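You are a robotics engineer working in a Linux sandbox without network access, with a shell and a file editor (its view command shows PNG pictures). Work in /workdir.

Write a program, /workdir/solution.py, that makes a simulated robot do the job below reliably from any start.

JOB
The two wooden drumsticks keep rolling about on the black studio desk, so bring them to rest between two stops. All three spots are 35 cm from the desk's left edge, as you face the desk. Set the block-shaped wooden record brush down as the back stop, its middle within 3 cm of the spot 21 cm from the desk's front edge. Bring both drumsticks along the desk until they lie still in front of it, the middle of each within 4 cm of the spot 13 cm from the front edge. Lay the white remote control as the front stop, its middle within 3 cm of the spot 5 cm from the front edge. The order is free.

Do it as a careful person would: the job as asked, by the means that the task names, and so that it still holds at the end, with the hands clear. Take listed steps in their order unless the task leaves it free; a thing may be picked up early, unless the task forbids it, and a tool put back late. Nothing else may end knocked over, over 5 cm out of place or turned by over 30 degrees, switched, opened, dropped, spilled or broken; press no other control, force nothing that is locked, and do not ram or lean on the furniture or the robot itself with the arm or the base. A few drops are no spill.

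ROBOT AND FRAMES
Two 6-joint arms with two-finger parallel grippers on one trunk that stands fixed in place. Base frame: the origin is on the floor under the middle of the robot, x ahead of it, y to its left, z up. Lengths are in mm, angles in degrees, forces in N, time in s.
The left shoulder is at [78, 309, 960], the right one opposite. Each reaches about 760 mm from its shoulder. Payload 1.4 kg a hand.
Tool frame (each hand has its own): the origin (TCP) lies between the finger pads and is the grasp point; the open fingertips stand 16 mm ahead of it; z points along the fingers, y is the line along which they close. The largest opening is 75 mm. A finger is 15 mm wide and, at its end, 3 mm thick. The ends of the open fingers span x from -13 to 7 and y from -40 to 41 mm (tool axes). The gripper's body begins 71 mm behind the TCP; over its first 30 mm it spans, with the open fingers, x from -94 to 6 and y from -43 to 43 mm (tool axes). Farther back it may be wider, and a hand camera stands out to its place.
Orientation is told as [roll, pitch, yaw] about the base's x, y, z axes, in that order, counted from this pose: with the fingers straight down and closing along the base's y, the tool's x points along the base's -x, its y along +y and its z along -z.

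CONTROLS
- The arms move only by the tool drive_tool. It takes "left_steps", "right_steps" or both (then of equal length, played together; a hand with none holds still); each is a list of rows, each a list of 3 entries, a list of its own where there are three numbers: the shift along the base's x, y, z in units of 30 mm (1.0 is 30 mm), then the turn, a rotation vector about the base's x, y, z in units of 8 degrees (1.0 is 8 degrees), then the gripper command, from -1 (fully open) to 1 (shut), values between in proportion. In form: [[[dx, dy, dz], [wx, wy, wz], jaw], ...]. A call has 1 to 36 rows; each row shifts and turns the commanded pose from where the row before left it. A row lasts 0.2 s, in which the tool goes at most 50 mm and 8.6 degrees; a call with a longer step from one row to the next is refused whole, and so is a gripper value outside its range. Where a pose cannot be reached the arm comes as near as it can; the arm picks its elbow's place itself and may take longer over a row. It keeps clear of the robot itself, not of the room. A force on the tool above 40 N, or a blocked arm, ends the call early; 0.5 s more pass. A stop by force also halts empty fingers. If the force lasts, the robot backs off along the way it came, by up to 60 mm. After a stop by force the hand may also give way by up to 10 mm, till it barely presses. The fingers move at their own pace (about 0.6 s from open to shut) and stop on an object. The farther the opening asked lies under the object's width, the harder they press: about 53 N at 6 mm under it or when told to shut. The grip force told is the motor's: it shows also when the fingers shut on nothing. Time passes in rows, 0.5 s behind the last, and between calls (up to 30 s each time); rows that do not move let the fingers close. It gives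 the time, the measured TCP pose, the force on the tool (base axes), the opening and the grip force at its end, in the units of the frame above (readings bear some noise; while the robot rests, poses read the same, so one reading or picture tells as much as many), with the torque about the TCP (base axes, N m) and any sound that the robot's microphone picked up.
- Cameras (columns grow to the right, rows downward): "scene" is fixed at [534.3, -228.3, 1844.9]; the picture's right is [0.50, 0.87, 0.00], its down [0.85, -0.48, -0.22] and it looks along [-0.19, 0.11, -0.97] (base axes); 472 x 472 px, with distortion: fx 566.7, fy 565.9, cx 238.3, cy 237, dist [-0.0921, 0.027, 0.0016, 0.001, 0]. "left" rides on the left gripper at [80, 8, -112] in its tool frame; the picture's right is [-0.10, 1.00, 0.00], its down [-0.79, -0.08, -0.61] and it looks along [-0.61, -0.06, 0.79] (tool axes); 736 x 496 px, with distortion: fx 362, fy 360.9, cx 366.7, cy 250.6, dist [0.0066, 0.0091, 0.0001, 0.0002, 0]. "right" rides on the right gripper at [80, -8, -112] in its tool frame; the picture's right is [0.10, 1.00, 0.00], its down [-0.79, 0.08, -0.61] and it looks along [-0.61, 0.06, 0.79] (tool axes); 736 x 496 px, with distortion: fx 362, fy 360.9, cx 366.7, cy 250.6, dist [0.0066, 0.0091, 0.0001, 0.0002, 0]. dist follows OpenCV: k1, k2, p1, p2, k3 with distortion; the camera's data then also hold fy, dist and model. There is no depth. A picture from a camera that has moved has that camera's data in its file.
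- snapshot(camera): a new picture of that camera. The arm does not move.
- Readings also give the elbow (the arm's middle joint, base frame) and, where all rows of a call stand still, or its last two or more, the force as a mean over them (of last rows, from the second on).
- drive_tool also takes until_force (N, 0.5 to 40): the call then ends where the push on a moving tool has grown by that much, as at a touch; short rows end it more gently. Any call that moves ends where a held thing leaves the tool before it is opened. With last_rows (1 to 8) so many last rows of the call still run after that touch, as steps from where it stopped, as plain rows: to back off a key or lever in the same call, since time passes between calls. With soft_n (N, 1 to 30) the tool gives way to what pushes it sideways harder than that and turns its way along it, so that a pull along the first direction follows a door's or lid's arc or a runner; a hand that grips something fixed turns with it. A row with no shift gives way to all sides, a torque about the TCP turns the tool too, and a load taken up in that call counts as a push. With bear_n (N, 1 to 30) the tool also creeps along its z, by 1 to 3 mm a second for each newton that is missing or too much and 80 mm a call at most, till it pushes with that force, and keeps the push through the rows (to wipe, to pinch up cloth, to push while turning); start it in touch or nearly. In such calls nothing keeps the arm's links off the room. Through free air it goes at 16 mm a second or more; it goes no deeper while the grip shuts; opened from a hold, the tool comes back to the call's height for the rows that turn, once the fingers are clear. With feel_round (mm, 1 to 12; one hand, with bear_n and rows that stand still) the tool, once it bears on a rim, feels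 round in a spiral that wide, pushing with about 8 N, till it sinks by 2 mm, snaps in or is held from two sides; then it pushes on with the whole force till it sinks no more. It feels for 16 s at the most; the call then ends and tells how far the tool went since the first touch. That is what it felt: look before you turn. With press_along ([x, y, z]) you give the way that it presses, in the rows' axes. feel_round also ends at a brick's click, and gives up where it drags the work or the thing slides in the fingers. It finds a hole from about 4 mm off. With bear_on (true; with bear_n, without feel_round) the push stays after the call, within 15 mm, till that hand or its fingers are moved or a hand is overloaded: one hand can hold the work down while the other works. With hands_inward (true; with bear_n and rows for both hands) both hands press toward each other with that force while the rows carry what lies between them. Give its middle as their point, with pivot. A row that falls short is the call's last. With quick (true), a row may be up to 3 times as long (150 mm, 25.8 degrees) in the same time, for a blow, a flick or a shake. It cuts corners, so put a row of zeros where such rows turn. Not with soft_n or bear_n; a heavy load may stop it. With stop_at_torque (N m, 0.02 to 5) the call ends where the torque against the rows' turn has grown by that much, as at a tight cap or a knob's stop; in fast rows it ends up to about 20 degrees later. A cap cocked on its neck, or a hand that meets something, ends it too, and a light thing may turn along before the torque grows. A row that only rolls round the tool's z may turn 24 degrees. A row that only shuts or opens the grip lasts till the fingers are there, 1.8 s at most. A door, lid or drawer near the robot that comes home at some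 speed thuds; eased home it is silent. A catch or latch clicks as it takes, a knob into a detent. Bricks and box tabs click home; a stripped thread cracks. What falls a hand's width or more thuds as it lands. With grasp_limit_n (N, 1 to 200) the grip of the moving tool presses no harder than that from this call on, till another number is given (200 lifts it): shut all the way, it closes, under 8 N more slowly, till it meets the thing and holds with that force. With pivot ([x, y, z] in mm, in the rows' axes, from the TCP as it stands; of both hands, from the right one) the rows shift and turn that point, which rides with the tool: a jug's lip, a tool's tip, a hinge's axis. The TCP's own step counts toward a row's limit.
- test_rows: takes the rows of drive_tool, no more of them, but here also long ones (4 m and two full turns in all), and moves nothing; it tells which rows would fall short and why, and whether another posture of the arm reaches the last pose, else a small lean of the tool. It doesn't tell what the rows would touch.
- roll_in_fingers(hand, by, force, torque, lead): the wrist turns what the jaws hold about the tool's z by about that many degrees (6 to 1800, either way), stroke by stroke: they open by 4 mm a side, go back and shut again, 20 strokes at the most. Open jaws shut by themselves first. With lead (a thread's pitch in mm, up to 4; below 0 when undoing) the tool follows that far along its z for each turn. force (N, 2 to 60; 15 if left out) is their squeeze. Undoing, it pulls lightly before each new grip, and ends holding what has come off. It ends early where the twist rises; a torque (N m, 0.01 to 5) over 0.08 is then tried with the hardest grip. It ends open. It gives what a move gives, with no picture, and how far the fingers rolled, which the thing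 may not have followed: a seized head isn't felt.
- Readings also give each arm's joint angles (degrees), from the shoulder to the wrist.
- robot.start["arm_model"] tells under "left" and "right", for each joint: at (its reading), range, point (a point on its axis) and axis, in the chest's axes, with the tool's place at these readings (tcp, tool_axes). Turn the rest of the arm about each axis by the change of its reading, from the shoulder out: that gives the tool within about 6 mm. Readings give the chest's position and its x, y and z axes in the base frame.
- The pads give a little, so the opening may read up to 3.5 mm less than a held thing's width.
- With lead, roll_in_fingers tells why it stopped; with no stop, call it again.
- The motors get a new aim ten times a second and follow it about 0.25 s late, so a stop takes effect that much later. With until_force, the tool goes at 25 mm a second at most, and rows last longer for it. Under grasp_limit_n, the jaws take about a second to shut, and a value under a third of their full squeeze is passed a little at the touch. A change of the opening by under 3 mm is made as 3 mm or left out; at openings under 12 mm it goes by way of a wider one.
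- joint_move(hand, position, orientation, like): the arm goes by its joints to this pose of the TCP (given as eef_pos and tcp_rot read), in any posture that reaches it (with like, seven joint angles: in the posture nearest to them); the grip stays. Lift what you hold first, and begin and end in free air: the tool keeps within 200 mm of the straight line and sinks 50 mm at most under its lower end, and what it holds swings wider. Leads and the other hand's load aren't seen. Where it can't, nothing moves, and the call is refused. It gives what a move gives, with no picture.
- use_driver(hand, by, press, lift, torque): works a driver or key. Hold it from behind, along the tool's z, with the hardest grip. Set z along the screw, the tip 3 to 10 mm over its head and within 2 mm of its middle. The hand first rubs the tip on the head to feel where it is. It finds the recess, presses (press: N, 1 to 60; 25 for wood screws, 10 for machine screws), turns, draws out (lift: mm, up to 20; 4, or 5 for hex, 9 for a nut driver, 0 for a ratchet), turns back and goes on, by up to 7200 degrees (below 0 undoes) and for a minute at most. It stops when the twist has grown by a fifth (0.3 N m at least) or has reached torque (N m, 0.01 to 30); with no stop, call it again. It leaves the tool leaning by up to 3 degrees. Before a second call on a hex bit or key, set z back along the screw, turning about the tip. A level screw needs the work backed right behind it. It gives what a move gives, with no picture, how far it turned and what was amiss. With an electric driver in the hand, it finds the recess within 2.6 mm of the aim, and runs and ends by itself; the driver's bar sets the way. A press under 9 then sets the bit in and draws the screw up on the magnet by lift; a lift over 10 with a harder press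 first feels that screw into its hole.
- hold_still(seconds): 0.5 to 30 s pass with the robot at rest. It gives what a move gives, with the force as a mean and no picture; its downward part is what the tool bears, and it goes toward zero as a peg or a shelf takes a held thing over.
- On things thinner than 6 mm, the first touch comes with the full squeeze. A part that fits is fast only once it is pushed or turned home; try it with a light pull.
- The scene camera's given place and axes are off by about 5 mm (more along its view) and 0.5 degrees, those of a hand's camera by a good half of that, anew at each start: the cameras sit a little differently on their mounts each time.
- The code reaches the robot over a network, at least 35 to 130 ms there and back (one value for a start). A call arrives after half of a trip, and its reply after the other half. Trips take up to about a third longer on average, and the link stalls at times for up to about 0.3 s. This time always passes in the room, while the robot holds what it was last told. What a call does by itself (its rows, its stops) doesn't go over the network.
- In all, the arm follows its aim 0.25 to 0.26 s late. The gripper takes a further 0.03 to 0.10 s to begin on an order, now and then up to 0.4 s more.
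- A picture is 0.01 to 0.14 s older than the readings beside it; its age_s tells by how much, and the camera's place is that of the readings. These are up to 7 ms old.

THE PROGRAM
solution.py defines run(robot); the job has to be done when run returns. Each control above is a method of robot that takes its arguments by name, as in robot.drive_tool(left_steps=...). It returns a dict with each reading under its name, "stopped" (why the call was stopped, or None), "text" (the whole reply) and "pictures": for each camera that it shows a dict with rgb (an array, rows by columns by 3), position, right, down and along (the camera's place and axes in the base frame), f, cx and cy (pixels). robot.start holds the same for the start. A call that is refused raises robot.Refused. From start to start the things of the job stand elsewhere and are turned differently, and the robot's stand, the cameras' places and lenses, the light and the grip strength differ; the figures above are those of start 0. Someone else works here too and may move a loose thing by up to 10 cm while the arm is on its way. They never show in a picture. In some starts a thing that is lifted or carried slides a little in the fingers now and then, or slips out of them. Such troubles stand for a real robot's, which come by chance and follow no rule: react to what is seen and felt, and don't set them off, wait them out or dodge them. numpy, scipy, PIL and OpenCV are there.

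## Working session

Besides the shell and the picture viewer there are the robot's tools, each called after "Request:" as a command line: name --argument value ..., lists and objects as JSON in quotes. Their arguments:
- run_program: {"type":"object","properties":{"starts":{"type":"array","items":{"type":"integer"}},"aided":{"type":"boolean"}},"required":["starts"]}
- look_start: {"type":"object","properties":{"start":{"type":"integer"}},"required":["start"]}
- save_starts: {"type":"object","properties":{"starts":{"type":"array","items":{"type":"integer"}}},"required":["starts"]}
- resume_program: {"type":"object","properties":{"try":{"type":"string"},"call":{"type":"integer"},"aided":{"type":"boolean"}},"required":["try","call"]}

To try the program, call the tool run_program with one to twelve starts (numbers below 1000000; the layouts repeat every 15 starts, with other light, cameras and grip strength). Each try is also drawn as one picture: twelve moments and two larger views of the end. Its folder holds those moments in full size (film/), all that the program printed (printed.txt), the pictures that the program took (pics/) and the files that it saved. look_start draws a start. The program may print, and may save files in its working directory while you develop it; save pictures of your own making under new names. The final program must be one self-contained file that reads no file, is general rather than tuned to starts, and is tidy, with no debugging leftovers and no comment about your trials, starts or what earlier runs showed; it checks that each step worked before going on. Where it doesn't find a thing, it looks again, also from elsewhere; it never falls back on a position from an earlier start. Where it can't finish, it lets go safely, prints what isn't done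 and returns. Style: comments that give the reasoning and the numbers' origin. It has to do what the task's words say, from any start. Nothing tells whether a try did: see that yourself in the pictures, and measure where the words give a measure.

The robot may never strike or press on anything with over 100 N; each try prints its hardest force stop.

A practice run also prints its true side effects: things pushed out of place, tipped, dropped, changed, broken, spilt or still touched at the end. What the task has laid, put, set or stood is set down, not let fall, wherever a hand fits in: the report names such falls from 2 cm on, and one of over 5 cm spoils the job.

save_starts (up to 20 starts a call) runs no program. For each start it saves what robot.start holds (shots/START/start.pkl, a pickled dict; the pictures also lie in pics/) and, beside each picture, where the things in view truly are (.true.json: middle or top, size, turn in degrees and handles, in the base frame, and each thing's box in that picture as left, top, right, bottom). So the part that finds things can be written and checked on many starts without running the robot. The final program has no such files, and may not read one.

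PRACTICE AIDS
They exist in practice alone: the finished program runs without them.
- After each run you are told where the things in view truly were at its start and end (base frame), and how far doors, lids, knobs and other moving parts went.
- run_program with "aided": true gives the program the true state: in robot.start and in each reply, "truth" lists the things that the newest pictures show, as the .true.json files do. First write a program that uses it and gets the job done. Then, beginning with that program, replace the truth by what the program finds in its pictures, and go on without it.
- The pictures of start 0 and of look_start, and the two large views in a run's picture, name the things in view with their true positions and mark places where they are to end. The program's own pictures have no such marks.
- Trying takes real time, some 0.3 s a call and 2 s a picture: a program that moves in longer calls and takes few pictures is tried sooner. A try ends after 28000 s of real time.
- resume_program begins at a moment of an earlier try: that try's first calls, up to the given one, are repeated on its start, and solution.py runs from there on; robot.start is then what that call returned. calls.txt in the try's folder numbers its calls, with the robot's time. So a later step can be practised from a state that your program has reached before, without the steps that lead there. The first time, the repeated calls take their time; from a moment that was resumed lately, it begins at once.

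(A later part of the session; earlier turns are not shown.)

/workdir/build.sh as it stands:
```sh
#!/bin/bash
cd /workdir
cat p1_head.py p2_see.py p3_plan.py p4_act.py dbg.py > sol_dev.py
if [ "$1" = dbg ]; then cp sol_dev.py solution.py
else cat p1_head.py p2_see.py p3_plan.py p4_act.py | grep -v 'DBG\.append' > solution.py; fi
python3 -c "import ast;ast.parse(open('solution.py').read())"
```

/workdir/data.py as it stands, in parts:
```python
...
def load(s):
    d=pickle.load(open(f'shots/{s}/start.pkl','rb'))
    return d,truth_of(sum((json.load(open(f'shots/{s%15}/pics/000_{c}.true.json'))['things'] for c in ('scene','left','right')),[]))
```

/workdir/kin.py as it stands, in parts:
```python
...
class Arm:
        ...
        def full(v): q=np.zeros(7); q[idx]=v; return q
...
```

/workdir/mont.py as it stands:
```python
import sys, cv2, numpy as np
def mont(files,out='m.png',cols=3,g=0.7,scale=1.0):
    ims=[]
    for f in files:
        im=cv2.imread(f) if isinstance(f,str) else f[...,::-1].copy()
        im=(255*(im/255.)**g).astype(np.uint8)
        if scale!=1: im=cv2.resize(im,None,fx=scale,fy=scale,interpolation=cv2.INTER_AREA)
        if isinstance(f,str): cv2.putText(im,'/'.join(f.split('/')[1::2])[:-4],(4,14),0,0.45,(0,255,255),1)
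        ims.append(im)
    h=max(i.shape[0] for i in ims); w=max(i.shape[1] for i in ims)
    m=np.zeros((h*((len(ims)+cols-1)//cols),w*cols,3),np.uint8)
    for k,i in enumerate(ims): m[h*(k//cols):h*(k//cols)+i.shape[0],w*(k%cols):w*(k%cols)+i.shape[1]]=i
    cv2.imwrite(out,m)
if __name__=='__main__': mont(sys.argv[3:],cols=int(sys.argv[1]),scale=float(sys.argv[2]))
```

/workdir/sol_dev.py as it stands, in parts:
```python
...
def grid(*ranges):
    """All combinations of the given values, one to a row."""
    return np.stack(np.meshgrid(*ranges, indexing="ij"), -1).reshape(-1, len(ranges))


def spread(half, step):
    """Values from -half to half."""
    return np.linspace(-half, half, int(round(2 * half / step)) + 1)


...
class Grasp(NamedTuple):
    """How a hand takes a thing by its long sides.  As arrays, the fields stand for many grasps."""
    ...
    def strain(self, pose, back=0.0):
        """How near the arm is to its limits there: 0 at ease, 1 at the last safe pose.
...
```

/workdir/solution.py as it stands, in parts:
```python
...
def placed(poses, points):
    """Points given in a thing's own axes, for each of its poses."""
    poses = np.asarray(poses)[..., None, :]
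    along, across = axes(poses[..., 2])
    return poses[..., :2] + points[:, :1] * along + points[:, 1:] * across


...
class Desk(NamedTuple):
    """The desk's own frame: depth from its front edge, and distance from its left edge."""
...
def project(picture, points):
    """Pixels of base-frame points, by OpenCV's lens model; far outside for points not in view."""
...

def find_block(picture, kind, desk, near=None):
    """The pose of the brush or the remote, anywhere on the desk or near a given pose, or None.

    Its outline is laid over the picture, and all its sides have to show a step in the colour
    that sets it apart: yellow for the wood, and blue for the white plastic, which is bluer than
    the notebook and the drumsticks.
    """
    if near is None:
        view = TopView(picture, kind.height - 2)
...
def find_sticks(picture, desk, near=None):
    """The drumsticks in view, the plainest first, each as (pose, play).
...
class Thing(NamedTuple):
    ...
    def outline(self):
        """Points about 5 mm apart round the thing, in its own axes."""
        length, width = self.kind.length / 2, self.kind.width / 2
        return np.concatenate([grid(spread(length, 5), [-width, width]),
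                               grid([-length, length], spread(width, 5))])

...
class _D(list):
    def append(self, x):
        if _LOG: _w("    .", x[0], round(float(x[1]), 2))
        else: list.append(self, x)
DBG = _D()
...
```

```bash
cd /workdir && grep -v "^    \. " runs/008_start101/log.txt | cut -c1-190 | head -130
```

```text
  #1 t2 l [168.7 360.4 999.9] lag [ 3.7  0.4 -0.1] [ 0.2 -0.1 -0.6] w 74.9 F [ 3 -1  3]
  #2 t4 r [ 163.  -400.6  999.4] lag [-2.  -0.6 -0.6] [ 0.3  0.3 -0.1] w 74.9 F [ 0  1 -1]
  #3 snap1 scene velv[513, 72, 795]90 drum[430, -293, 787]90 drum[366, -239, 787]93 remo[378, 178, 787]20
SURVEY (371.3,286.5,-0.3) reco(531.6,62.4,88.7) drum(445.4,-306.9,89.4) drum(380.6,-252.1,92.5) remo(398.4,168.9,109.5)
MOVE ('record brush', array([   1., -180.,  -24.,    0.]), ['(531.6,62.4,88.7)', '(479.1,53.4,89.7)'], 0.0, 'drumstick')
  #4 t16 l [533.2  88.1 857. ] lag [1.  1.2 4.5] [ 0.2 -0.6  0.4] w 59.5 F [-13   4  -1]
  #5 snap2 left velv[467, 42, 795]90 drum[430, -293, 787]90 drum[366, -239, 787]93 remo[378, 178, 787]20
  MISHAP in look_closely the record brush is no longer where it was seen
  #6 t17 l [533.6  88.4 858.6] lag [0.4 0.3 1.6] [ 0.2 -0.5  0.2] w 59.5 F [-13   4  -2]
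  #7 t21 l [164.2 359.6 996.7] lag [-0.8 -0.4 -3.3] [-0.5  0.2 -0.1] w 59.5 F [ 0 -2 -2]
  #8 snap3 scene velv[444, 27, 795]89 drum[430, -293, 787]90 drum[366, -239, 787]93 remo[378, 178, 787]20
SURVEY (371.3,286.5,-0.3) reco(461.4,17.1,88.7) drum(445.4,-306.9,89.4) drum(380.6,-252.1,92.5) remo(398.4,168.7,109.5)
MOVE ('drumstick', array([  -1., -180.,    8., -100.]), ['(445.4,-306.9,89.4)', '(445.7,-256.9,89.4)', '(510.4,-257.2,89.7)', '(511.4,-64.2,89.7)'], 0.0, None)
  #9 t25 r [ 441.  -417.2  853.4] lag [-3.2 -2.6  0.7] [-0.3  0.1  0.2] w 39.0 F [-8  4  0]
  #10 snap4 right velv[444, 27, 795]89 drum[430, -293, 787]90 drum[366, -239, 787]93 remo[378, 178, 787]20
  CLOSE (-19.0,-0.4,2.0)
  #11 t26 r [ 434.  -410.1  823.8] lag [ 1.9 -2.1  3.9] [-0.5 -0.7 -0.6] w 39.0 F [0 0 2]
  #12 t27 r [ 428.2 -409.   819.1] lag [ 1.3 -0.6  2.3] [-0.3 -0.3 -0.2] w 39.0 F [-2  1  1]
  #13 snap5 right velv[444, 27, 795]89 drum[430, -293, 787]90 drum[366, -239, 787]93 remo[378, 178, 787]20
  MISHAP in look_closely the drumstick is no longer where it was seen
  #14 t29 r [ 425.6 -407.8  847.2] lag [-2.6  1.2 -7.8] [ 0.4  1.  -0.1] w 39.0 F [ 1  1 -2]
  #15 t32 r [ 168.4 -399.6 1000.8] lag [3.4 0.4 0.8] [ 0.4 -0.2 -0.2] w 39.0 F [ 3 -1  1]
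  #16 snap6 scene velv[444, 27, 795]89 drum[430, -293, 787]90 drum[366, -239, 787]93 remo[378, 178, 787]20
SURVEY (371.3,286.5,-0.3) reco(461.2,17.1,88.8) drum(445.4,-306.9,89.3) drum(380.6,-252.1,92.5) remo(398.5,168.6,109.4)
MOVE ('drumstick', array([ -1.,   0., -16., -50.]), ['(445.4,-306.9,89.3)', '(445.4,-306.9,89.3)', '(510.2,-307.2,89.7)', '(511.4,-64.2,89.7)'], 0.0, None)
  #17 t43 r [ 443.4 -375.9  852.5] lag [-1.3 -3.2  0.2] [-0.3 -0.1 -0.4] w 39.0 F [-7  1  0]
  #18 snap7 right velv[444, 27, 795]89 drum[430, -293, 787]90 drum[366, -239, 787]93 remo[378, 178, 787]20
  CLOSE (-16.1,-0.3,1.6)
  #19 t44 r [ 434.6 -361.6  824.1] lag [ 3.1 -1.1  4. ] [-0.2 -0.3 -0.3] w 39.0 F [ 2 -2  2]
  #20 t45 r [ 431.2 -362.6  819.9] lag [4.  0.1 3.6] [-0.2 -0.1 -0.2] w 39.0 F [0 1 2]
  #21 snap8 right velv[444, 27, 795]89 drum[430, -293, 787]90 drum[366, -239, 787]93 remo[378, 178, 787]20
  CLOSE (-15.8,-0.3,1.3)
  #22 t46 r [ 428.2 -362.4  813.3] lag [2.  0.  1.6] [-0.2 -0.3  0.2] w 39.0 F [1 0 2]
  #23 t47 r [ 427.1 -361.4  813.9] lag [-1.1  0.9  0.2] [-0.2  0.2  0.4] w 39.0 F [-3  0  1]
  #24 t48 r [ 432.2 -362.4  817.6] lag [1.  0.9 2.4] [-0.3 -0.4  0.2] w 39.0 F [-5  1  1]
  #25 t48 r [ 432.6 -362.7  817.6] lag [3.4 0.5 4.7] [-0.3 -0.6  0.2] w 39.0 F [0 0 1]
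  #26 t49 r [ 430.5 -361.4  814.3] lag [3.7 1.4 3.7] [-0.3 -0.4  0.1] w 39.0 F [-1  0  1]
  #27 t50 r [ 429.4 -361.2  803.9] lag [ 2.9 -1.2  5.3] [-0.3 -0.6 -0.1] w 39.0 F [ 0 -2  2]
  #28 t51 r [ 429.4 -359.3  802.3] lag [ 2.1 -1.9  5.3] [-0.1 -0.7  0.1] w 39.0 F [ 0 -2  2]
  #29 t52 r [ 429.6 -360.   796.3] lag [ 2.3 -2.6 11.3] [-0.1 -0.6  0.1] w 39.0 F [-1  0  6]
  #30 t53 r [ 429.6 -359.6  796.5] lag [ 2.3 -2.2  7. ] [-0.1 -0.6  0.1] w 39.0 F [-2  0  2]
  touch sunk 6.0
  #31 t55 r [ 427.  -359.   796.3] lag [-0.3 -1.6  6.8] [-0.5  0.1 -0.2] w 13.4 F [ 0 -1  4]
  #32 t56 r [ 426.9 -359.1  796.4] lag [-0.4 -1.7  3.9] [-0.5  0.1 -0.2] w 13.4 F [0 0 2]
  #33 snap9 scene velv[444, 27, 795]89 drum[427, -292, 787]89/t9 drum[366, -239, 787]93 remo[378, 178, 787]20
  WATCH (442.2,-308.8,89.3) -> (442.5,-308.8,88.8)
  #34 t60 r [ 493.4 -358.9  796.7] lag [-2.3 -3.1  4.2] [-0.5  0.1 -0.2] w 13.4 F [-8  0  2]
  #35 t60 r [ 495.8 -358.   796.8] lag [-1.9 -3.6  4.3] [-0.5  0.2 -0.1] w 13.4 F [-6  1  2]
  #36 snap10 scene velv[444, 27, 795]89 drum[494, -291, 787]90/t9 drum[366, -239, 787]93 remo[378, 178, 787]20
  WATCH (510.6,-307.8,89.7) -> (510.6,-307.8,89.9)
  #37 t64 r [ 501.7 -281.8  796.3] lag [ 4.2 -8.9  3.8] [-1.5 -0.3  0. ] w 13.4 F [ 0 -2  2]
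  #38 t65 r [ 499.4 -276.1  796.7] lag [ 8.1 -8.5  4.2] [-1.6 -1.3  0. ] w 13.4 F [10 -2  0]
  #39 t66 r [ 498.6 -275.7  796.5] lag [11.1 -7.7  4. ] [-1.6 -1.7  0. ] w 13.4 F [ 6 -2  1]
  #40 t66 r [ 497.2 -275.4  796.7] lag [12.7 -6.6  4.2] [-1.3 -2.1  0.1] w 13.4 F [ 6 -1  1]
  #41 t67 r [ 495.1 -274.8  796.9] lag [12.2 -5.   4.4] [-1.2 -2.2  0.2] w 13.4 F [6 0 1]
  #42 snap11 scene velv[444, 27, 795]89 drum[495, -208, 788]91/t6 drum[366, -239, 787]93 remo[378, 178, 787]20
  WATCH (510.0,-224.6,89.8) -> (512.7,-224.5,90.1)
  #43 t71 r [ 479.9 -194.9  796.8] lag [-1.  -4.3  4.3] [-0.9 -0.2  0. ] w 13.4 F [-1 -1  2]
  #44 t72 r [ 493.2 -192.4  796.7] lag [-0.9 -1.2  4.2] [-0.6 -0.  -0.1] w 13.4 F [-7 -1  1]
  #45 t73 r [ 493.4 -193.   796.7] lag [-0.5  1.3  4.2] [-0.6 -0.1 -0. ] w 13.4 F [-6 -1  0]
  #46 t74 r [ 494.  -194.2  796.8] lag [0.4 2.6 4.3] [-0.2 -0.1  0.1] w 13.4 F [-3  0  2]
  #47 snap12 scene velv[444, 27, 795]89 drum[493, -124, 789]91/t8 drum[366, -239, 787]93 remo[378, 178, 787]20
  WATCH (511.8,-143.9,89.9) -> (510.9,-143.9,89.8)
  #48 t77 r [ 494.5 -119.7  796.8] lag [ 0.4 -2.6  4.3] [-0.1 -0.5  0.2] w 13.4 F [-7 -4  2]
  #49 t78 r [ 494.6 -115.2  796.7] lag [ 0.5 -3.3  4.2] [-0.1 -0.4  0.3] w 13.4 F [-5 -4  2]
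  #50 snap13 scene velv[444, 27, 795]89 drum[494, -47, 789]90/t8 drum[366, -239, 787]93 remo[378, 178, 787]20
  WATCH (511.5,-64.9,89.7) -> (513.6,-65.0,89.5)
  #51 t81 r [ 494.2 -114.6  797. ] lag [ 2.1 -3.4  4.5] [-0.1 -0.4  0. ] w 13.4 F [-2 -2  1]
  #52 t82 r [ 493.9 -114.1  797. ] lag [ 3.4 -3.1  4.5] [-0.1 -0.4 -0.1] w 13.4 F [ 1 -1  2]
  #53 t83 r [ 499.9 -112.9  797.7] lag [ 9.4 -1.9  5.2] [-0.2 -2.   0.1] w 37.4 F [ 2 -1  1]
  #54 t84 r [ 485.2 -119.4  808. ] lag [ 0.6 -0.8 -6.1] [-0.4  0.2  0.3] w 37.8 F [ 8  2 -2]
  #55 t85 r [ 492.2 -119.4  825.3] lag [-1.3  0.2 -0.1] [-0.4  0.1  0.3] w 37.8 F [-2 -1 -1]
  #56 t86 r [ 494.4 -120.3  824.5] lag [-0.9  0.3  5.1] [-0.3 -0.2  0.4] w 37.8 F [-9 -2  0]
  #57 t86 r [ 496.7 -119.   821. ] lag [1.8 1.7 6.8] [-0.1 -0.6  0.1] w 37.8 F [-7 -2  0]
  #58 t87 r [ 493.4 -119.6  816.3] lag [1.2 2.5 3.8] [-0.3 -0.3  0.1] w 37.8 F [7 3 0]
  #59 t88 r [ 492.4 -121.3  815.5] lag [-0.4  1.6 -0.1] [-0.4 -0.  -0.2] w 37.8 F [2 0 0]
  #60 t89 r [ 492.3 -120.4  817.5] lag [-2.2  1.6 -1.9] [-0.2  0.2  0. ] w 37.8 F [-8 -3 -2]
  #61 t90 r [ 492.3 -130.4  842.5] lag [-1.9 -0.5 -9.8] [-0.6  0.9  0.2] w 37.8 F [ 0  0 -2]
  #62 t94 r [ 166.  -398.8  997.8] lag [ 1.   1.2 -2.2] [ 0.8  0.1 -0.3] w 37.8 F [ 0  2 -2]
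  #63 snap14 scene velv[444, 27, 795]89 drum[494, -45, 787]90/t9 drum[366, -239, 787]93 remo[378, 178, 787]20
SURVEY (371.3,286.5,-0.3) reco(461.3,17.3,88.6) drum(513.0,-57.5,89.7) drum(380.5,-252.1,92.5) remo(398.5,168.5,109.4)
MOVE ('record brush', array([   1., -180.,  -12.,    0.]), ['(461.3,17.3,88.6)', '(414.9,23.8,89.7)'], 0.0, 'drumstick')
  #64 t104 l [458.7  31.6 855.7] lag [-2.9  2.6  3.6] [-0.2 -0.2  0.3] w 56.6 F [-9  6 -1]
  #65 snap15 left velv[444, 27, 795]89 drum[494, -45, 787]90/t9 drum[366, -239, 787]93 remo[378, 178, 787]20
  MISHAP in look_closely the record brush is no longer where it was seen
  #66 t105 l [458.7  31.7 856. ] lag [0.  0.1 0.3] [-0.2 -0.2  0.3] w 56.6 F [ 2 -2  1]
  #67 t109 l [162.  358.1 998.4] lag [-3.  -1.9 -1.6] [-0.6  0.3 -0.3] w 56.6 F [ 1 -2 -4]
  #68 snap16 scene velv[444, 27, 795]89 drum[494, -45, 787]90/t9 drum[366, -239, 787]93 remo[378, 178, 787]20
SURVEY (371.3,286.5,-0.3) reco(461.4,17.3,88.7) drum(513.0,-57.5,89.7) drum(380.5,-252.1,92.5) remo(398.4,168.7,109.4)
MOVE ('record brush', array([ -1.,   0., -24.,   0.]), ['(461.4,17.3,88.7)', '(414.9,23.8,89.7)'], 0.0, 'drumstick')
  #69 t115 r [461.5  -9.7 854.4] lag [ 0.7 -2.5  1.9] [-0.  -0.5 -0.4] w 57.6 F [-8 -5  0]
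  #70 snap17 right velv[444, 27, 795]89 drum[494, -45, 787]90/t9 drum[366, -239, 787]93 remo[378, 178, 787]20
  CLOSE (-20.1,11.7,4.8)
  #71 t117 r [445.2  13.5 840.6] lag [ 3.5 -0.6  6.1] [ 0.2 -0.4 -0.1] w 57.6 F [-8 -6  1]
  #72 t118 r [441.5  10.9 831.4] lag [ 2.7 -1.3  1. ] [ 0.  -0.1 -0. ] w 57.6 F [7 4 1]
  #73 t118 r [439.8   9.7 831.5] lag [ 0.1 -3.2 -4. ] [-0.3  0.4  0.1] w 57.6 F [-3 -2 -2]
  #74 t119 r [443.5  12.6 840.2] lag [ 1.3 -2.2 -0.2] [-0.   0.   0.2] w 57.6 F [-9 -6  0]
  #75 t120 r [444.8  14.  840.7] lag [3.7 0.2 4. ] [ 0.2 -0.4  0.3] w 57.6 F [2 2 1]
  #76 t120 r [440.2   9.7 830.1] lag [ 1.5 -1.7 -2.3] [-0.2  0.4 -0. ] w 57.6 F [9 6 0]
  #77 t121 r [440.7  11.1 835.2] lag [-0.1 -2.2 -3.6] [-0.2  0.4 -0.1] w 57.6 F [-2 -3 -2]
  #78 snap18 right velv[444, 27, 795]89 drum[494, -45, 787]90/t9 drum[366, -239, 787]93 remo[378, 178, 787]20
  CLOSE (-18.8,11.4,2.8)
  #79 t122 r [442.   13.3 837.1] lag [-0.3 -2.5  2. ] [0.1 0.6 0.3] w 57.6 F [-4 -3  0]
  #80 t123 r [445.9  16.9 837.2] lag [3.5 0.8 7.8] [ 0.7 -0.5  0.2] w 57.6 F [-4 -3  0]
  #81 t124 r [438.9  11.8 823.7] lag [ 0.2 -0.9 -0. ] [-0.   0.4  0.1] w 57.6 F [2 2 1]
  #82 t124 r [441.3  14.2 830.3] lag [-0.7 -0.3 -1.2] [0.2 0.1 0. ] w 57.6 F [-7 -4 -2]
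  #83 t126 r [441.1  25.3 809. ] lag [-1.4 -1.5  5.4] [ 0.4  0.2 -0. ] w 57.6 F [-3 -2  0]
  #84 t126 r [443.   26.2 801.2] lag [-0.2 -1.8  4.1] [ 0.3  0.2 -0. ] w 57.6 F [-4 -4  2]
  #85 t128 r [444.2  27.4 797.8] lag [ 1.  -0.6 12.7] [ 0.5  0.  -0. ] w 57.6 F [-1 -1  4]
  #86 t129 r [444.1  27.5 798.3] lag [ 0.9 -0.5  6.1] [ 0.5 -0.1 -0.1] w 57.6 F [ 0 -1  2]
  touch sunk 3.4
  #87 t131 r [444.6  28.1 798. ] lag [1.4 0.1 5.8] [ 0.4 -0.1  0. ] w 34.6 F [-1 -1  2]
  #88 t132 r [444.4  28.5 798.8] lag [ 3.3 -0.  -5.4] [ 0.4 -0.1  0.1] w 34.6 F [ 1  0 -2]
  #89 t132 r [435.4  25.5 801.8] lag [ -3.9  -3.2 -13.6] [-0.7  1.4  0.3] w 34.6 F [-3 -2 -3]
  #90 t133 r [443.6  29.9 818.9] lag [-2.9 -2.  -4.7] [-0.2  0.6  0.4] w 34.6 F [-9 -6 -1]
  #91 t134 r [445.6  32.2 817.5] lag [0.2 1.5 2.8] [0.3 0.1 0.5] w 34.6 F [-5 -5  0]
  #92 t135 r [440.3  26.1 803.4] lag [-2.1 -1.1 -3.8] [-0.2  0.7  0.2] w 34.6 F [5 4 0]
  #93 t136 r [442.2  29.2 811.4] lag [-2.5 -0.6 -2.4] [-0.1  0.6  0.1] w 34.6 F [-3 -2 -2]
  #94 snap19 scene velv[441, 29, 808]91/t1 drum[494, -45, 787]90/t9 drum[366, -239, 787]93 remo[378, 178, 787]20
  WATCH (461.4,17.3,88.7) -> (461.4,17.3,88.7)
  #95 t138 r [395.6  33.4 806. ] lag [-3.  -2.4 -6.4] [-0.6  1.3  0.3] w 34.6 F [ 7  5 -1]
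  #96 t139 r [394.3  33.5 806.4] lag [ -4.8  -4.1 -10. ] [-0.8  1.5  0.5] w 34.6 F [ 0 -1 -2]
  #97 t140 r [396.8  37.3 811.2] lag [-4.1 -2.  -8.8] [-0.5  1.1  0.3] w 34.6 F [ 0  0 -2]
  #98 t141 r [397.5  37.4 811.7] lag [-2.7  0.2 -7.1] [-0.4  1.   0.1] w 34.6 F [ 5  5 -2]
  #99 t141 r [396.1  35.2 809.8] lag [-2.7  0.2 -7.3] [-0.6  1.1  0.2] w 34.6 F [ 2  3 -1]
  #100 snap20 scene velv[395, 35, 806]92/t1 drum[494, -45, 787]90/t9 drum[366, -239, 787]93 remo[378, 178, 787]20
  WATCH (414.9,23.8,89.7) -> (414.9,23.8,89.7)
  #101 t143 r [398.3  35.4 808.8] lag [-0.5  0.4 -1.5] [-0.3  0.7  0.2] w 34.6 F [-3 -2  0]
  #102 t144 r [395.8  34.5 803.8] lag [-0.8 -0.3 -0.7] [-0.3  0.7  0.2] w 34.6 F [1 0 0]
  #103 t145 r [399.   36.6 800.2] lag [2.4 1.8 7.7] [0.3 0.  0.1] w 34.6 F [1 2 1]
```

View /workdir/runs/008_start101/film.png

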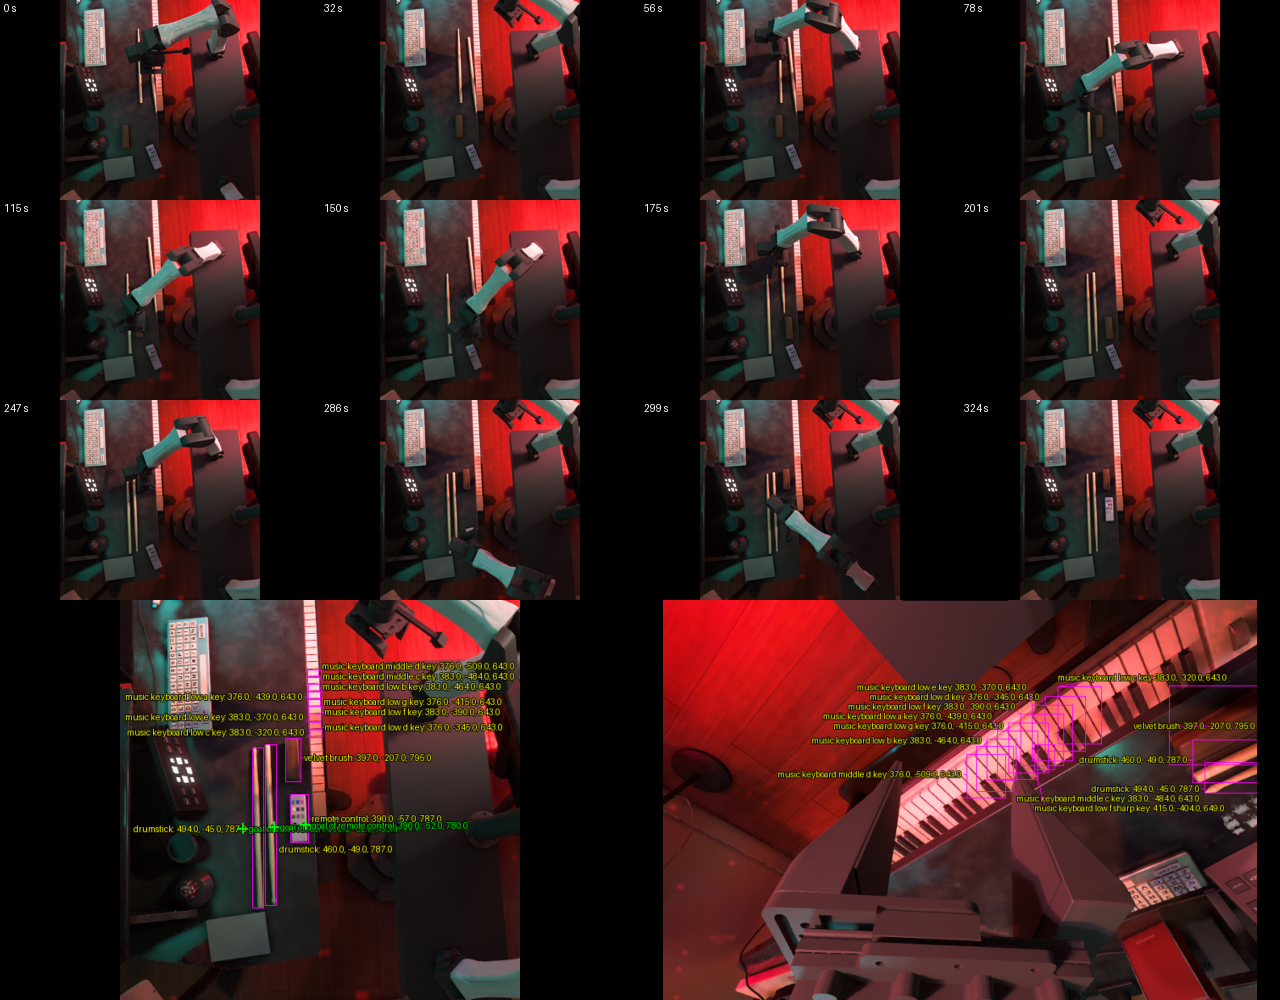

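```bash
cd /workdir
cat > vh.py <<'E'
# view hand pictures of a run with what the present finders see:  vh.py run [calls...]
import sys,pickle,glob,numpy as np,cv2, sol_dev as S
from mont import mont
def items(run):
    D=pickle.load(open(run+'/data.pkl','rb')); pic=None
    for d in D:
        if d[0] in('hand','scene'): pic=d
        else: yield pic[0],pic[1],pic[2],d[0],d[2],d[3]
def refind(pic,fn,a):
    S.DBG.clear()
    if fn=='find_block':
        kind=[k for k in (S.BRUSH,S.REMOTE) if k.name==a[0][0]][0]
        r=S.find_block(pic,kind,S.Desk(*a[1]),*a[2:]); return kind,([] if r is None else [r])
    return S.STICK,[p for p,_ in S.find_sticks(pic,S.Desk(*a[0]),*a[1:])]
def draw(pic,kind,poses,tag):
    im=pic['rgb'].copy()
    if 'hidden' in pic: cv2.drawContours(im,cv2.findContours(pic['hidden'].astype(np.uint8),cv2.RETR_LIST,cv2.CHAIN_APPROX_SIMPLE)[0],-1,(0,128,255),1)
    for p in poses:
        o=S.placed(p,S.Thing(kind,p).outline()); h=7 if kind is S.STICK else kind.height
        for q in S.project(pic,np.c_[o,np.full(len(o),780+h)]): cv2.circle(im,(int(q[0]),int(q[1])),1,(0,255,0),-1)
    cv2.putText(im,tag+' '+str([round(float(v),2) for _,v in S.DBG]),(4,im.shape[0]-8),0,0.6,(255,255,0),2)
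    return im
if __name__=='__main__':
    run=glob.glob('runs/'+sys.argv[1]+'*')[0]; want=list(map(int,sys.argv[2:])); ims=[]
    for cam,n,pic,fn,a,r in items(run):
        if (n in want) or (not want and cam=='hand'):
            kind,poses=refind(pic,fn,a); ims.append(draw(pic,kind,poses,f'#{n}'))
    mont(ims,cols=3 if len(ims)>4 else 2,scale=0.66 if len(ims)>4 else 1,g=0.8)
E
grep -A3 -E "snap(2|5|15) " runs/008_start101/log.txt | cut -c1-100; grep -E "^(MOVE|END|  CLOSE|  touch)" runs/008_start101/log.txt | cut -c1-200 | tail -22; python3 vh.py 008
```

```text
  #5 snap2 left velv[467, 42, 795]90 drum[430, -293, 787]90 drum[366, -239, 787]93 remo[378, 178, 78
    . record brush 0.18
  MISHAP in look_closely the record brush is no longer where it was seen
  #6 t17 l [533.6  88.4 858.6] lag [0.4 0.3 1.6] [ 0.2 -0.5  0.2] w 59.5 F [-13   4  -2]
--
  #13 snap5 right velv[444, 27, 795]89 drum[430, -293, 787]90 drum[366, -239, 787]93 remo[378, 178, 
    . stick 104.04
    . stick 104.35
    . stick 65.09
--
  #65 snap15 left velv[444, 27, 795]89 drum[494, -45, 787]90/t9 drum[366, -239, 787]93 remo[378, 178
    . record brush 0.28
  MISHAP in look_closely the record brush is no longer where it was seen
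  #66 t105 l [458.7  31.7 856. ] lag [0.  0.1 0.3] [-0.2 -0.2  0.3] w 56.6 F [ 2 -2  1]
MOVE ('record brush', array([   1., -180.,  -12.,    0.]), ['(461.3,17.3,88.6)', '(414.9,23.8,89.7)'], 0.0, 'drumstick')
MOVE ('record brush', array([ -1.,   0., -24.,   0.]), ['(461.4,17.3,88.7)', '(414.9,23.8,89.7)'], 0.0, 'drumstick')
  CLOSE (-20.1,11.7,4.8)
  CLOSE (-18.8,11.4,2.8)
  touch sunk 3.4
  touch sunk 3.6
MOVE ('drumstick', array([  -1.,    0.,    0., -100.]), ['(380.5,-252.1,92.5)', '(380.5,-252.1,92.5)', '(476.4,-252.7,89.7)', '(477.4,-64.1,89.7)'], 0.0, None)
  CLOSE (-12.8,-0.6,0.1)
  CLOSE (-12.6,-0.6,-0.0)
  touch sunk 6.1
MOVE ('record brush', array([ -1.,   0., -16.,   0.]), ['(412.9,27.8,90.7)', '(413.6,-216.2,89.7)'], 0.0, 'remote control')
  CLOSE (-18.5,8.0,2.9)
  CLOSE (-18.1,6.0,1.2)
  touch sunk 6.2
  touch sunk 5.0
MOVE ('remote control', array([   1., -180.,  -20.,    0.]), ['(398.5,168.6,109.5)', '(414.5,-63.7,89.7)'], 0.0, None)
  CLOSE (-17.3,18.8,-5.4)
  CLOSE (-19.0,19.4,-3.9)
  touch sunk 7.4
  touch sunk 2.1
MOVE None
END calls 233 pics 45 real 300
```

View /workdir/m.png

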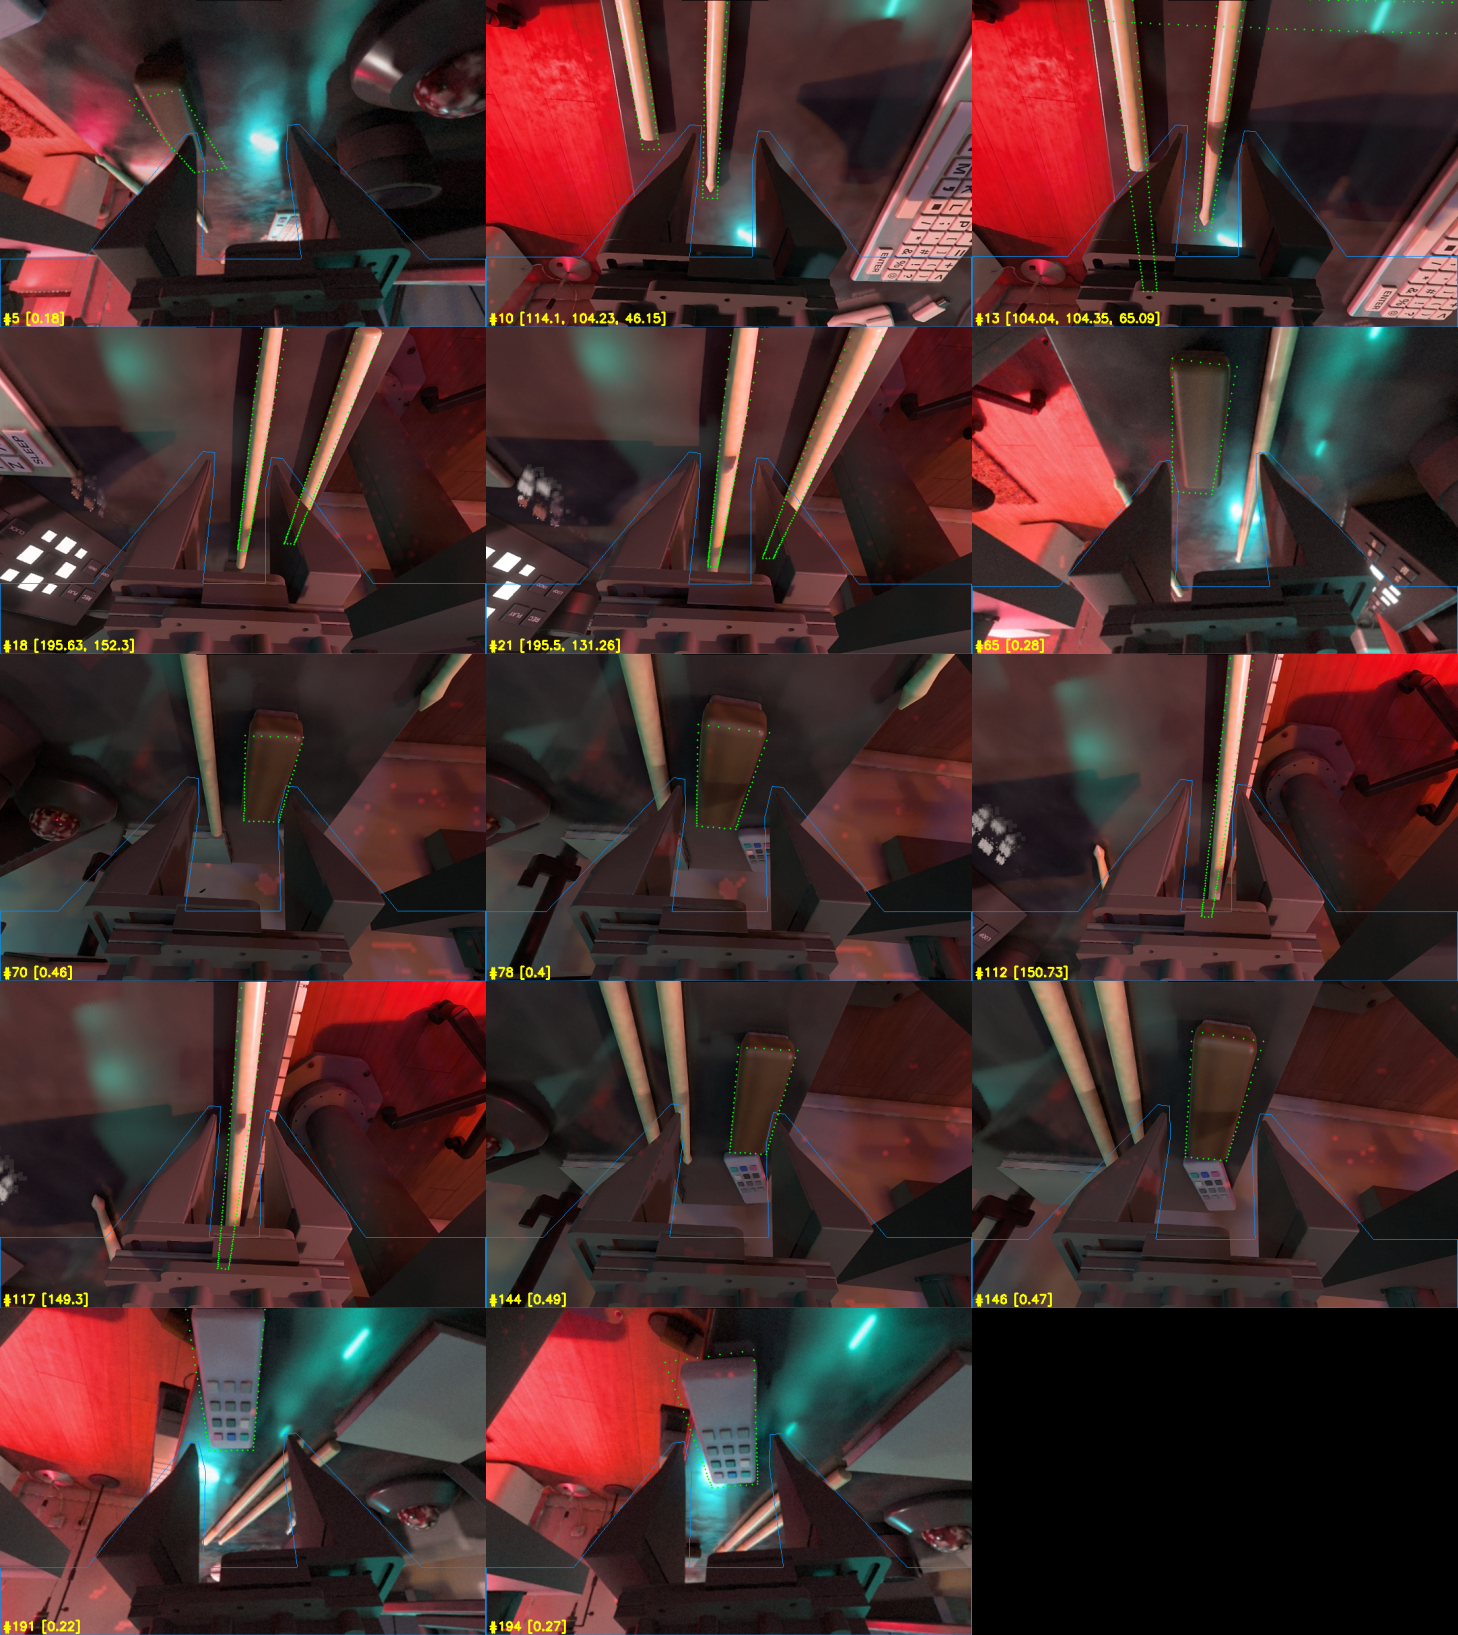

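```bash
cd /workdir && python3 - <<'E'
import sol_dev as S, numpy as np
np.set_printoptions(precision=2,suppress=True,linewidth=200)
T=S.grid([1,-1],[0,-180],np.arange(-32,25.,4),S.spread(20,10)); G=S.Grasp(*T.T)
for y in (-54,-44,-104):
  for x in range(546,590,8):
    p=np.array([x,y,np.pi/2]); s=np.maximum(G.strain(p,0),G.strain(p,55)); s0=G.strain(p,0)
    print(x,y,s.min().round(2),T[s.argmin()],(s<1).sum(),'| no hover',s0.min().round(2),T[s0.argmin()], '| std flip',s[T[:,1]==0].min().round(2),s0[T[:,1]==0].min().round(2))
E
sed -n '/MOVE (.remote/,$p' runs/008_start101/log.txt | grep -v "^    \." | cut -c1-150 | head -60
```

```text
546 -54 0.8 [  -1. -180.   24.  -20.] 24 | no hover 0.8 [  -1. -180.   24.  -20.] | std flip 0.86 0.82
554 -54 0.82 [  -1. -180.   24.  -20.] 15 | no hover 0.79 [  -1. -180.   24.  -20.] | std flip 0.96 0.91
562 -54 0.92 [  -1. -180.   24.  -20.] 7 | no hover 0.86 [  -1. -180.   24.  -20.] | std flip 1.05 1.0
570 -54 1.01 [  -1. -180.   24.  -20.] 0 | no hover 0.96 [  -1. -180.   24.  -20.] | std flip 1.14 1.1
578 -54 1.11 [  -1. -180.   24.  -20.] 0 | no hover 1.05 [  -1. -180.   24.  -20.] | std flip 1.23 1.19
586 -54 1.21 [  -1. -180.   24.  -20.] 0 | no hover 1.15 [  -1. -180.   24.  -20.] | std flip 1.33 1.28
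546 -44 0.84 [  -1. -180.   24.  -20.] 17 | no hover 0.84 [  -1. -180.   24.  -20.] | std flip 0.89 0.85
554 -44 0.84 [  -1. -180.   24.  -20.] 11 | no hover 0.83 [  -1. -180.   24.  -20.] | std flip 0.98 0.94
562 -44 0.94 [  -1. -180.   24.  -20.] 5 | no hover 0.88 [  -1. -180.   24.  -20.] | std flip 1.07 1.03
570 -44 1.03 [  -1. -180.   24.  -20.] 0 | no hover 0.98 [  -1. -180.   24.  -20.] | std flip 1.16 1.13
578 -44 1.12 [  -1. -180.   24.  -20.] 0 | no hover 1.07 [  -1. -180.   24.  -20.] | std flip 1.26 1.22
586 -44 1.22 [  -1. -180.   24.  -20.] 0 | no hover 1.17 [  -1. -180.   24.  -20.] | std flip 1.35 1.32
546 -104 0.69 [  -1. -180.   24.  -20.] 46 | no hover 0.59 [  -1. -180.   24.  -20.] | std flip 0.78 0.69
554 -104 0.78 [  -1. -180.   24.  -20.] 32 | no hover 0.69 [  -1. -180.   24.  -20.] | std flip 0.87 0.78
562 -104 0.88 [  -1. -180.   24.  -20.] 18 | no hover 0.79 [  -1. -180.   24.  -20.] | std flip 0.97 0.88
570 -104 0.97 [  -1. -180.   24.  -20.] 4 | no hover 0.88 [  -1. -180.   24.  -20.] | std flip 1.06 0.97
578 -104 1.07 [  -1. -180.   24.  -20.] 0 | no hover 0.98 [  -1. -180.   24.  -20.] | std flip 1.16 1.07
586 -104 1.16 [  -1. -180.   24.  -20.] 0 | no hover 1.08 [  -1. -180.   24.  -20.] | std flip 1.25 1.17
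MOVE ('remote control', array([   1., -180.,  -20.,    0.]), ['(398.5,168.6,109.5)', '(414.5,-63.7,89.7)'], 0.0, None)
  #190 t270 l [388.3 188.  852.8] lag [-3.5  0.5  0.4] [0.4 0.  0.5] w 56.6 F [-6  2 -1]
  #191 snap38 left velv[397, -207, 795]90 drum[494, -45, 787]90/t9 drum[460, -49, 787]90/t9 remo[378, 178, 787]20
  CLOSE (-17.3,18.8,-5.4)
  #192 t271 l [382.7 193.1 823.9] lag [ 0.1 -1.9  3.8] [-0.  -0.4  0.1] w 56.6 F [ 0 -1  2]
  #193 t272 l [378.9 195.6 819.1] lag [-0.1 -1.9  2.5] [ 0.1 -0.3 -0.1] w 56.6 F [ 4 -1 -1]
  #194 snap39 left velv[397, -207, 795]90 drum[494, -45, 787]90/t9 drum[460, -49, 787]90/t9 remo[378, 178, 787]20
  CLOSE (-19.0,19.4,-3.9)
  #195 t273 l [380.4 194.5 816.8] lag [-0.3 -2.8  3.9] [-0.2 -0.4 -0.2] w 56.6 F [0 0 1]
  #196 t274 l [382.2 192.5 803.4] lag [ 0.1 -1.1  4.9] [-0.3 -0.5 -0.1] w 56.6 F [0 1 1]
  #197 t275 l [382.1 192.9 796. ] lag [-0.  -0.7  9.5] [-0.3 -0.5 -0.1] w 56.6 F [-1  0  6]
  #198 t276 l [382.1 193.  796.2] lag [-0.  -0.6  6.6] [-0.4 -0.5 -0.1] w 56.6 F [1 0 3]
  touch sunk 7.4
  #199 t278 l [383.8 192.9 795.5] lag [ 1.7 -0.7  5.9] [-0.3 -0.9 -0. ] w 40.0 F [0 0 3]
  #200 t278 l [376.  189.6 798.4] lag [-1.8  0.8 -3.2] [0.  0.2 0.1] w 40.0 F [ 4  0 -2]
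  #201 t279 l [374.9 189.5 805.8] lag [-6.4  2.2 -4.9] [0.2 0.9 0.2] w 40.0 F [-1  0 -3]
  #202 t280 l [381.4 186.4 811. ] lag [-4.4  0.5 -1.4] [-0.1  0.2  0.1] w 40.0 F [ 0  1 -4]
  #203 t281 l [381.4 187.8 809.2] lag [-2.5  0.2  0.3] [-0.1  0.1  0.2] w 40.0 F [-3  0  1]
  #204 t282 l [379.9 187.2 808.4] lag [-2.1 -0.6  1.2] [-0.1  0.2  0.1] w 40.0 F [1 0 1]
  #205 snap40 scene velv[397, -207, 795]90 drum[494, -45, 787]90/t9 drum[460, -49, 787]90/t9 remo[380, 173, 799]19/t1
  WATCH (398.5,168.6,109.5) -> (398.5,168.6,109.5)
  #206 t285 l [382.4 113.3 805.9] lag [-4.5  2.  -0.4] [0.2 0.2 0.2] w 40.0 F [-4  3  0]
  #207 t286 l [384.1 109.6 807. ] lag [-5.2  1.  -0.9] [0.2 0.2 0.2] w 40.0 F [-4  3 -2]
  #208 snap41 scene velv[397, -207, 795]90 drum[494, -45, 787]90/t9 drum[460, -49, 787]90/t9 remo[381, 97, 797]12/t2
  WATCH (403.8,91.2,102.9) -> (403.8,91.2,102.9)
  #209 t289 l [394.   35.1 809.7] lag [-1.3  2.9  1.3] [0.1 0.  0.3] w 40.0 F [ 1  0 -1]
  #210 t290 l [390.6  30.8 808.9] lag [-0.8  0.5  2.7] [ 0.  -0.   0.1] w 40.0 F [2 0 0]
  #211 t291 l [388.3  33.5 806.2] lag [-2.7  0.9  1.4] [ 0.3  0.4 -0. ] w 40.0 F [0 0 0]
  #212 t292 l [388.4  33.5 806.3] lag [-4.4  1.2  0.2] [ 0.3  0.4 -0.1] w 40.0 F [1 0 0]
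  #213 t292 l [389.   33.8 806. ] lag [-5.5  1.8 -1.3] [ 0.3  0.4 -0.1] w 40.0 F [-4  2 -1]
  #214 snap42 scene velv[397, -207, 795]90 drum[494, -45, 787]90/t9 drum[460, -49, 787]90/t9 remo[383, 21, 795]6/t2
  WATCH (409.1,13.7,96.3) -> (409.1,13.7,96.3)
  #215 t296 l [397.6 -45.5 809.3] lag [-3.3  0.6  0.5] [0.2 0.1 0.1] w 40.0 F [-6  6 -1]
  #216 t297 l [397.5 -45.6 809.6] lag [-1.3 -0.7  2.6] [0.1 0.1 0.2] w 40.0 F [ 4 -4  0]
  #217 t297 l [394.6 -42.7 804.6] lag [-2.1  0.8 -0.3] [0.5 0.4 0.1] w 40.0 F [0 0 1]
  #218 t298 l [394.5 -42.7 805.4] lag [-3.1  2.4 -2.4] [0.6 0.5 0.1] w 40.0 F [-4  4 -1]
  #219 t299 l [396.2 -45.  808.6] lag [-2.3  1.7 -1.3] [0.3 0.3 0.2] w 40.0 F [ 4 -3 -1]
  #220 snap43 scene velv[397, -207, 795]90 drum[494, -45, 787]90/t9 drum[460, -49, 787]90/t9 remo[389, -56, 796]179/t2
  WATCH (414.5,-63.7,89.7) -> (414.5,-63.7,89.7)
  #221 t301 l [397.  -46.4 805.9] lag [-0.8 -0.4  4.1] [-0.1 -0.2  0.2] w 40.0 F [1 0 1]
  #222 t302 l [395.5 -44.9 800.8] lag [-0.7 -1.1  4.4] [-0.1 -0.2  0.1] w 40.0 F [ 2 -2  1]
  #223 t303 l [396.5 -46.1 798.7] lag [ 0.3 -2.3 14.3] [-0.4 -0.5  0.2] w 40.0 F [-1  3  5]
  #224 t304 l [396.7 -46.  799.1] lag [ 0.5 -2.2  6.3] [-0.4 -0.5  0.2] w 40.0 F [0 1 3]
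  touch sunk 2.1
  #225 t305 l [389.1 -44.6 800.2] lag [-7.1 -0.8  7.4] [0.1 1.  0.2] w 63.7 F [-2  1  3]
  #226 t306 l [397.4 -38.9 805.7] lag [-7.  -1.6 -6.4] [ 0.1  0.6 -0.1] w 64.0 F [-3  2 -2]
  #227 t307 l [397.9 -38.3 816.5] lag [-6.4 -1.9 -9.3] [ 0.5  1.  -0.3] w 64.0 F [-1  0 -3]
  #228 t308 l [398.1 -38.2 819.6] lag [-5.6 -2.1 -9.1] [ 0.3  0.8 -0.5] w 64.0 F [ 1 -2 -2]
  #229 t309 l [396.8 -32.  847.4] lag [-1.4 -6.  -5. ] [-0.3  0.1  0.1] w 64.0 F [ 6 -6  0]
  #230 t313 l [163.5 355.9 999.5] lag [-1.5 -4.1 -0.5] [-0.3 -0.1 -0.2] w 64.0 F [ 0 -3 -1]
  #231 snap44 scene velv[397, -207, 795]90 drum[494, -45, 787]90/t9 drum[460, -49, 787]90/t9 remo[390, -57, 787]0
SURVEY (371.3,286.5,-0.3) reco(411.3,-218.7,89.3) drum(513.0,-57.5,89.7) drum(479.1,-62.5,89.8) remo(407.1,-69.5,89.0)
MOVE None
  #233 snap45 scene velv[397, -207, 795]90 drum[494, -45, 787]90/t9 drum[460, -49, 787]90/t9 remo[390, -57, 787]0
SURVEY (371.3,286.5,-0.3) reco(411.3,-218.8,89.5) drum(513.0,-57.5,89.7) drum(479.1,-62.5,89.8) remo(407.1,-69.5,88.9)
END calls 233 pics 45 real 300
```

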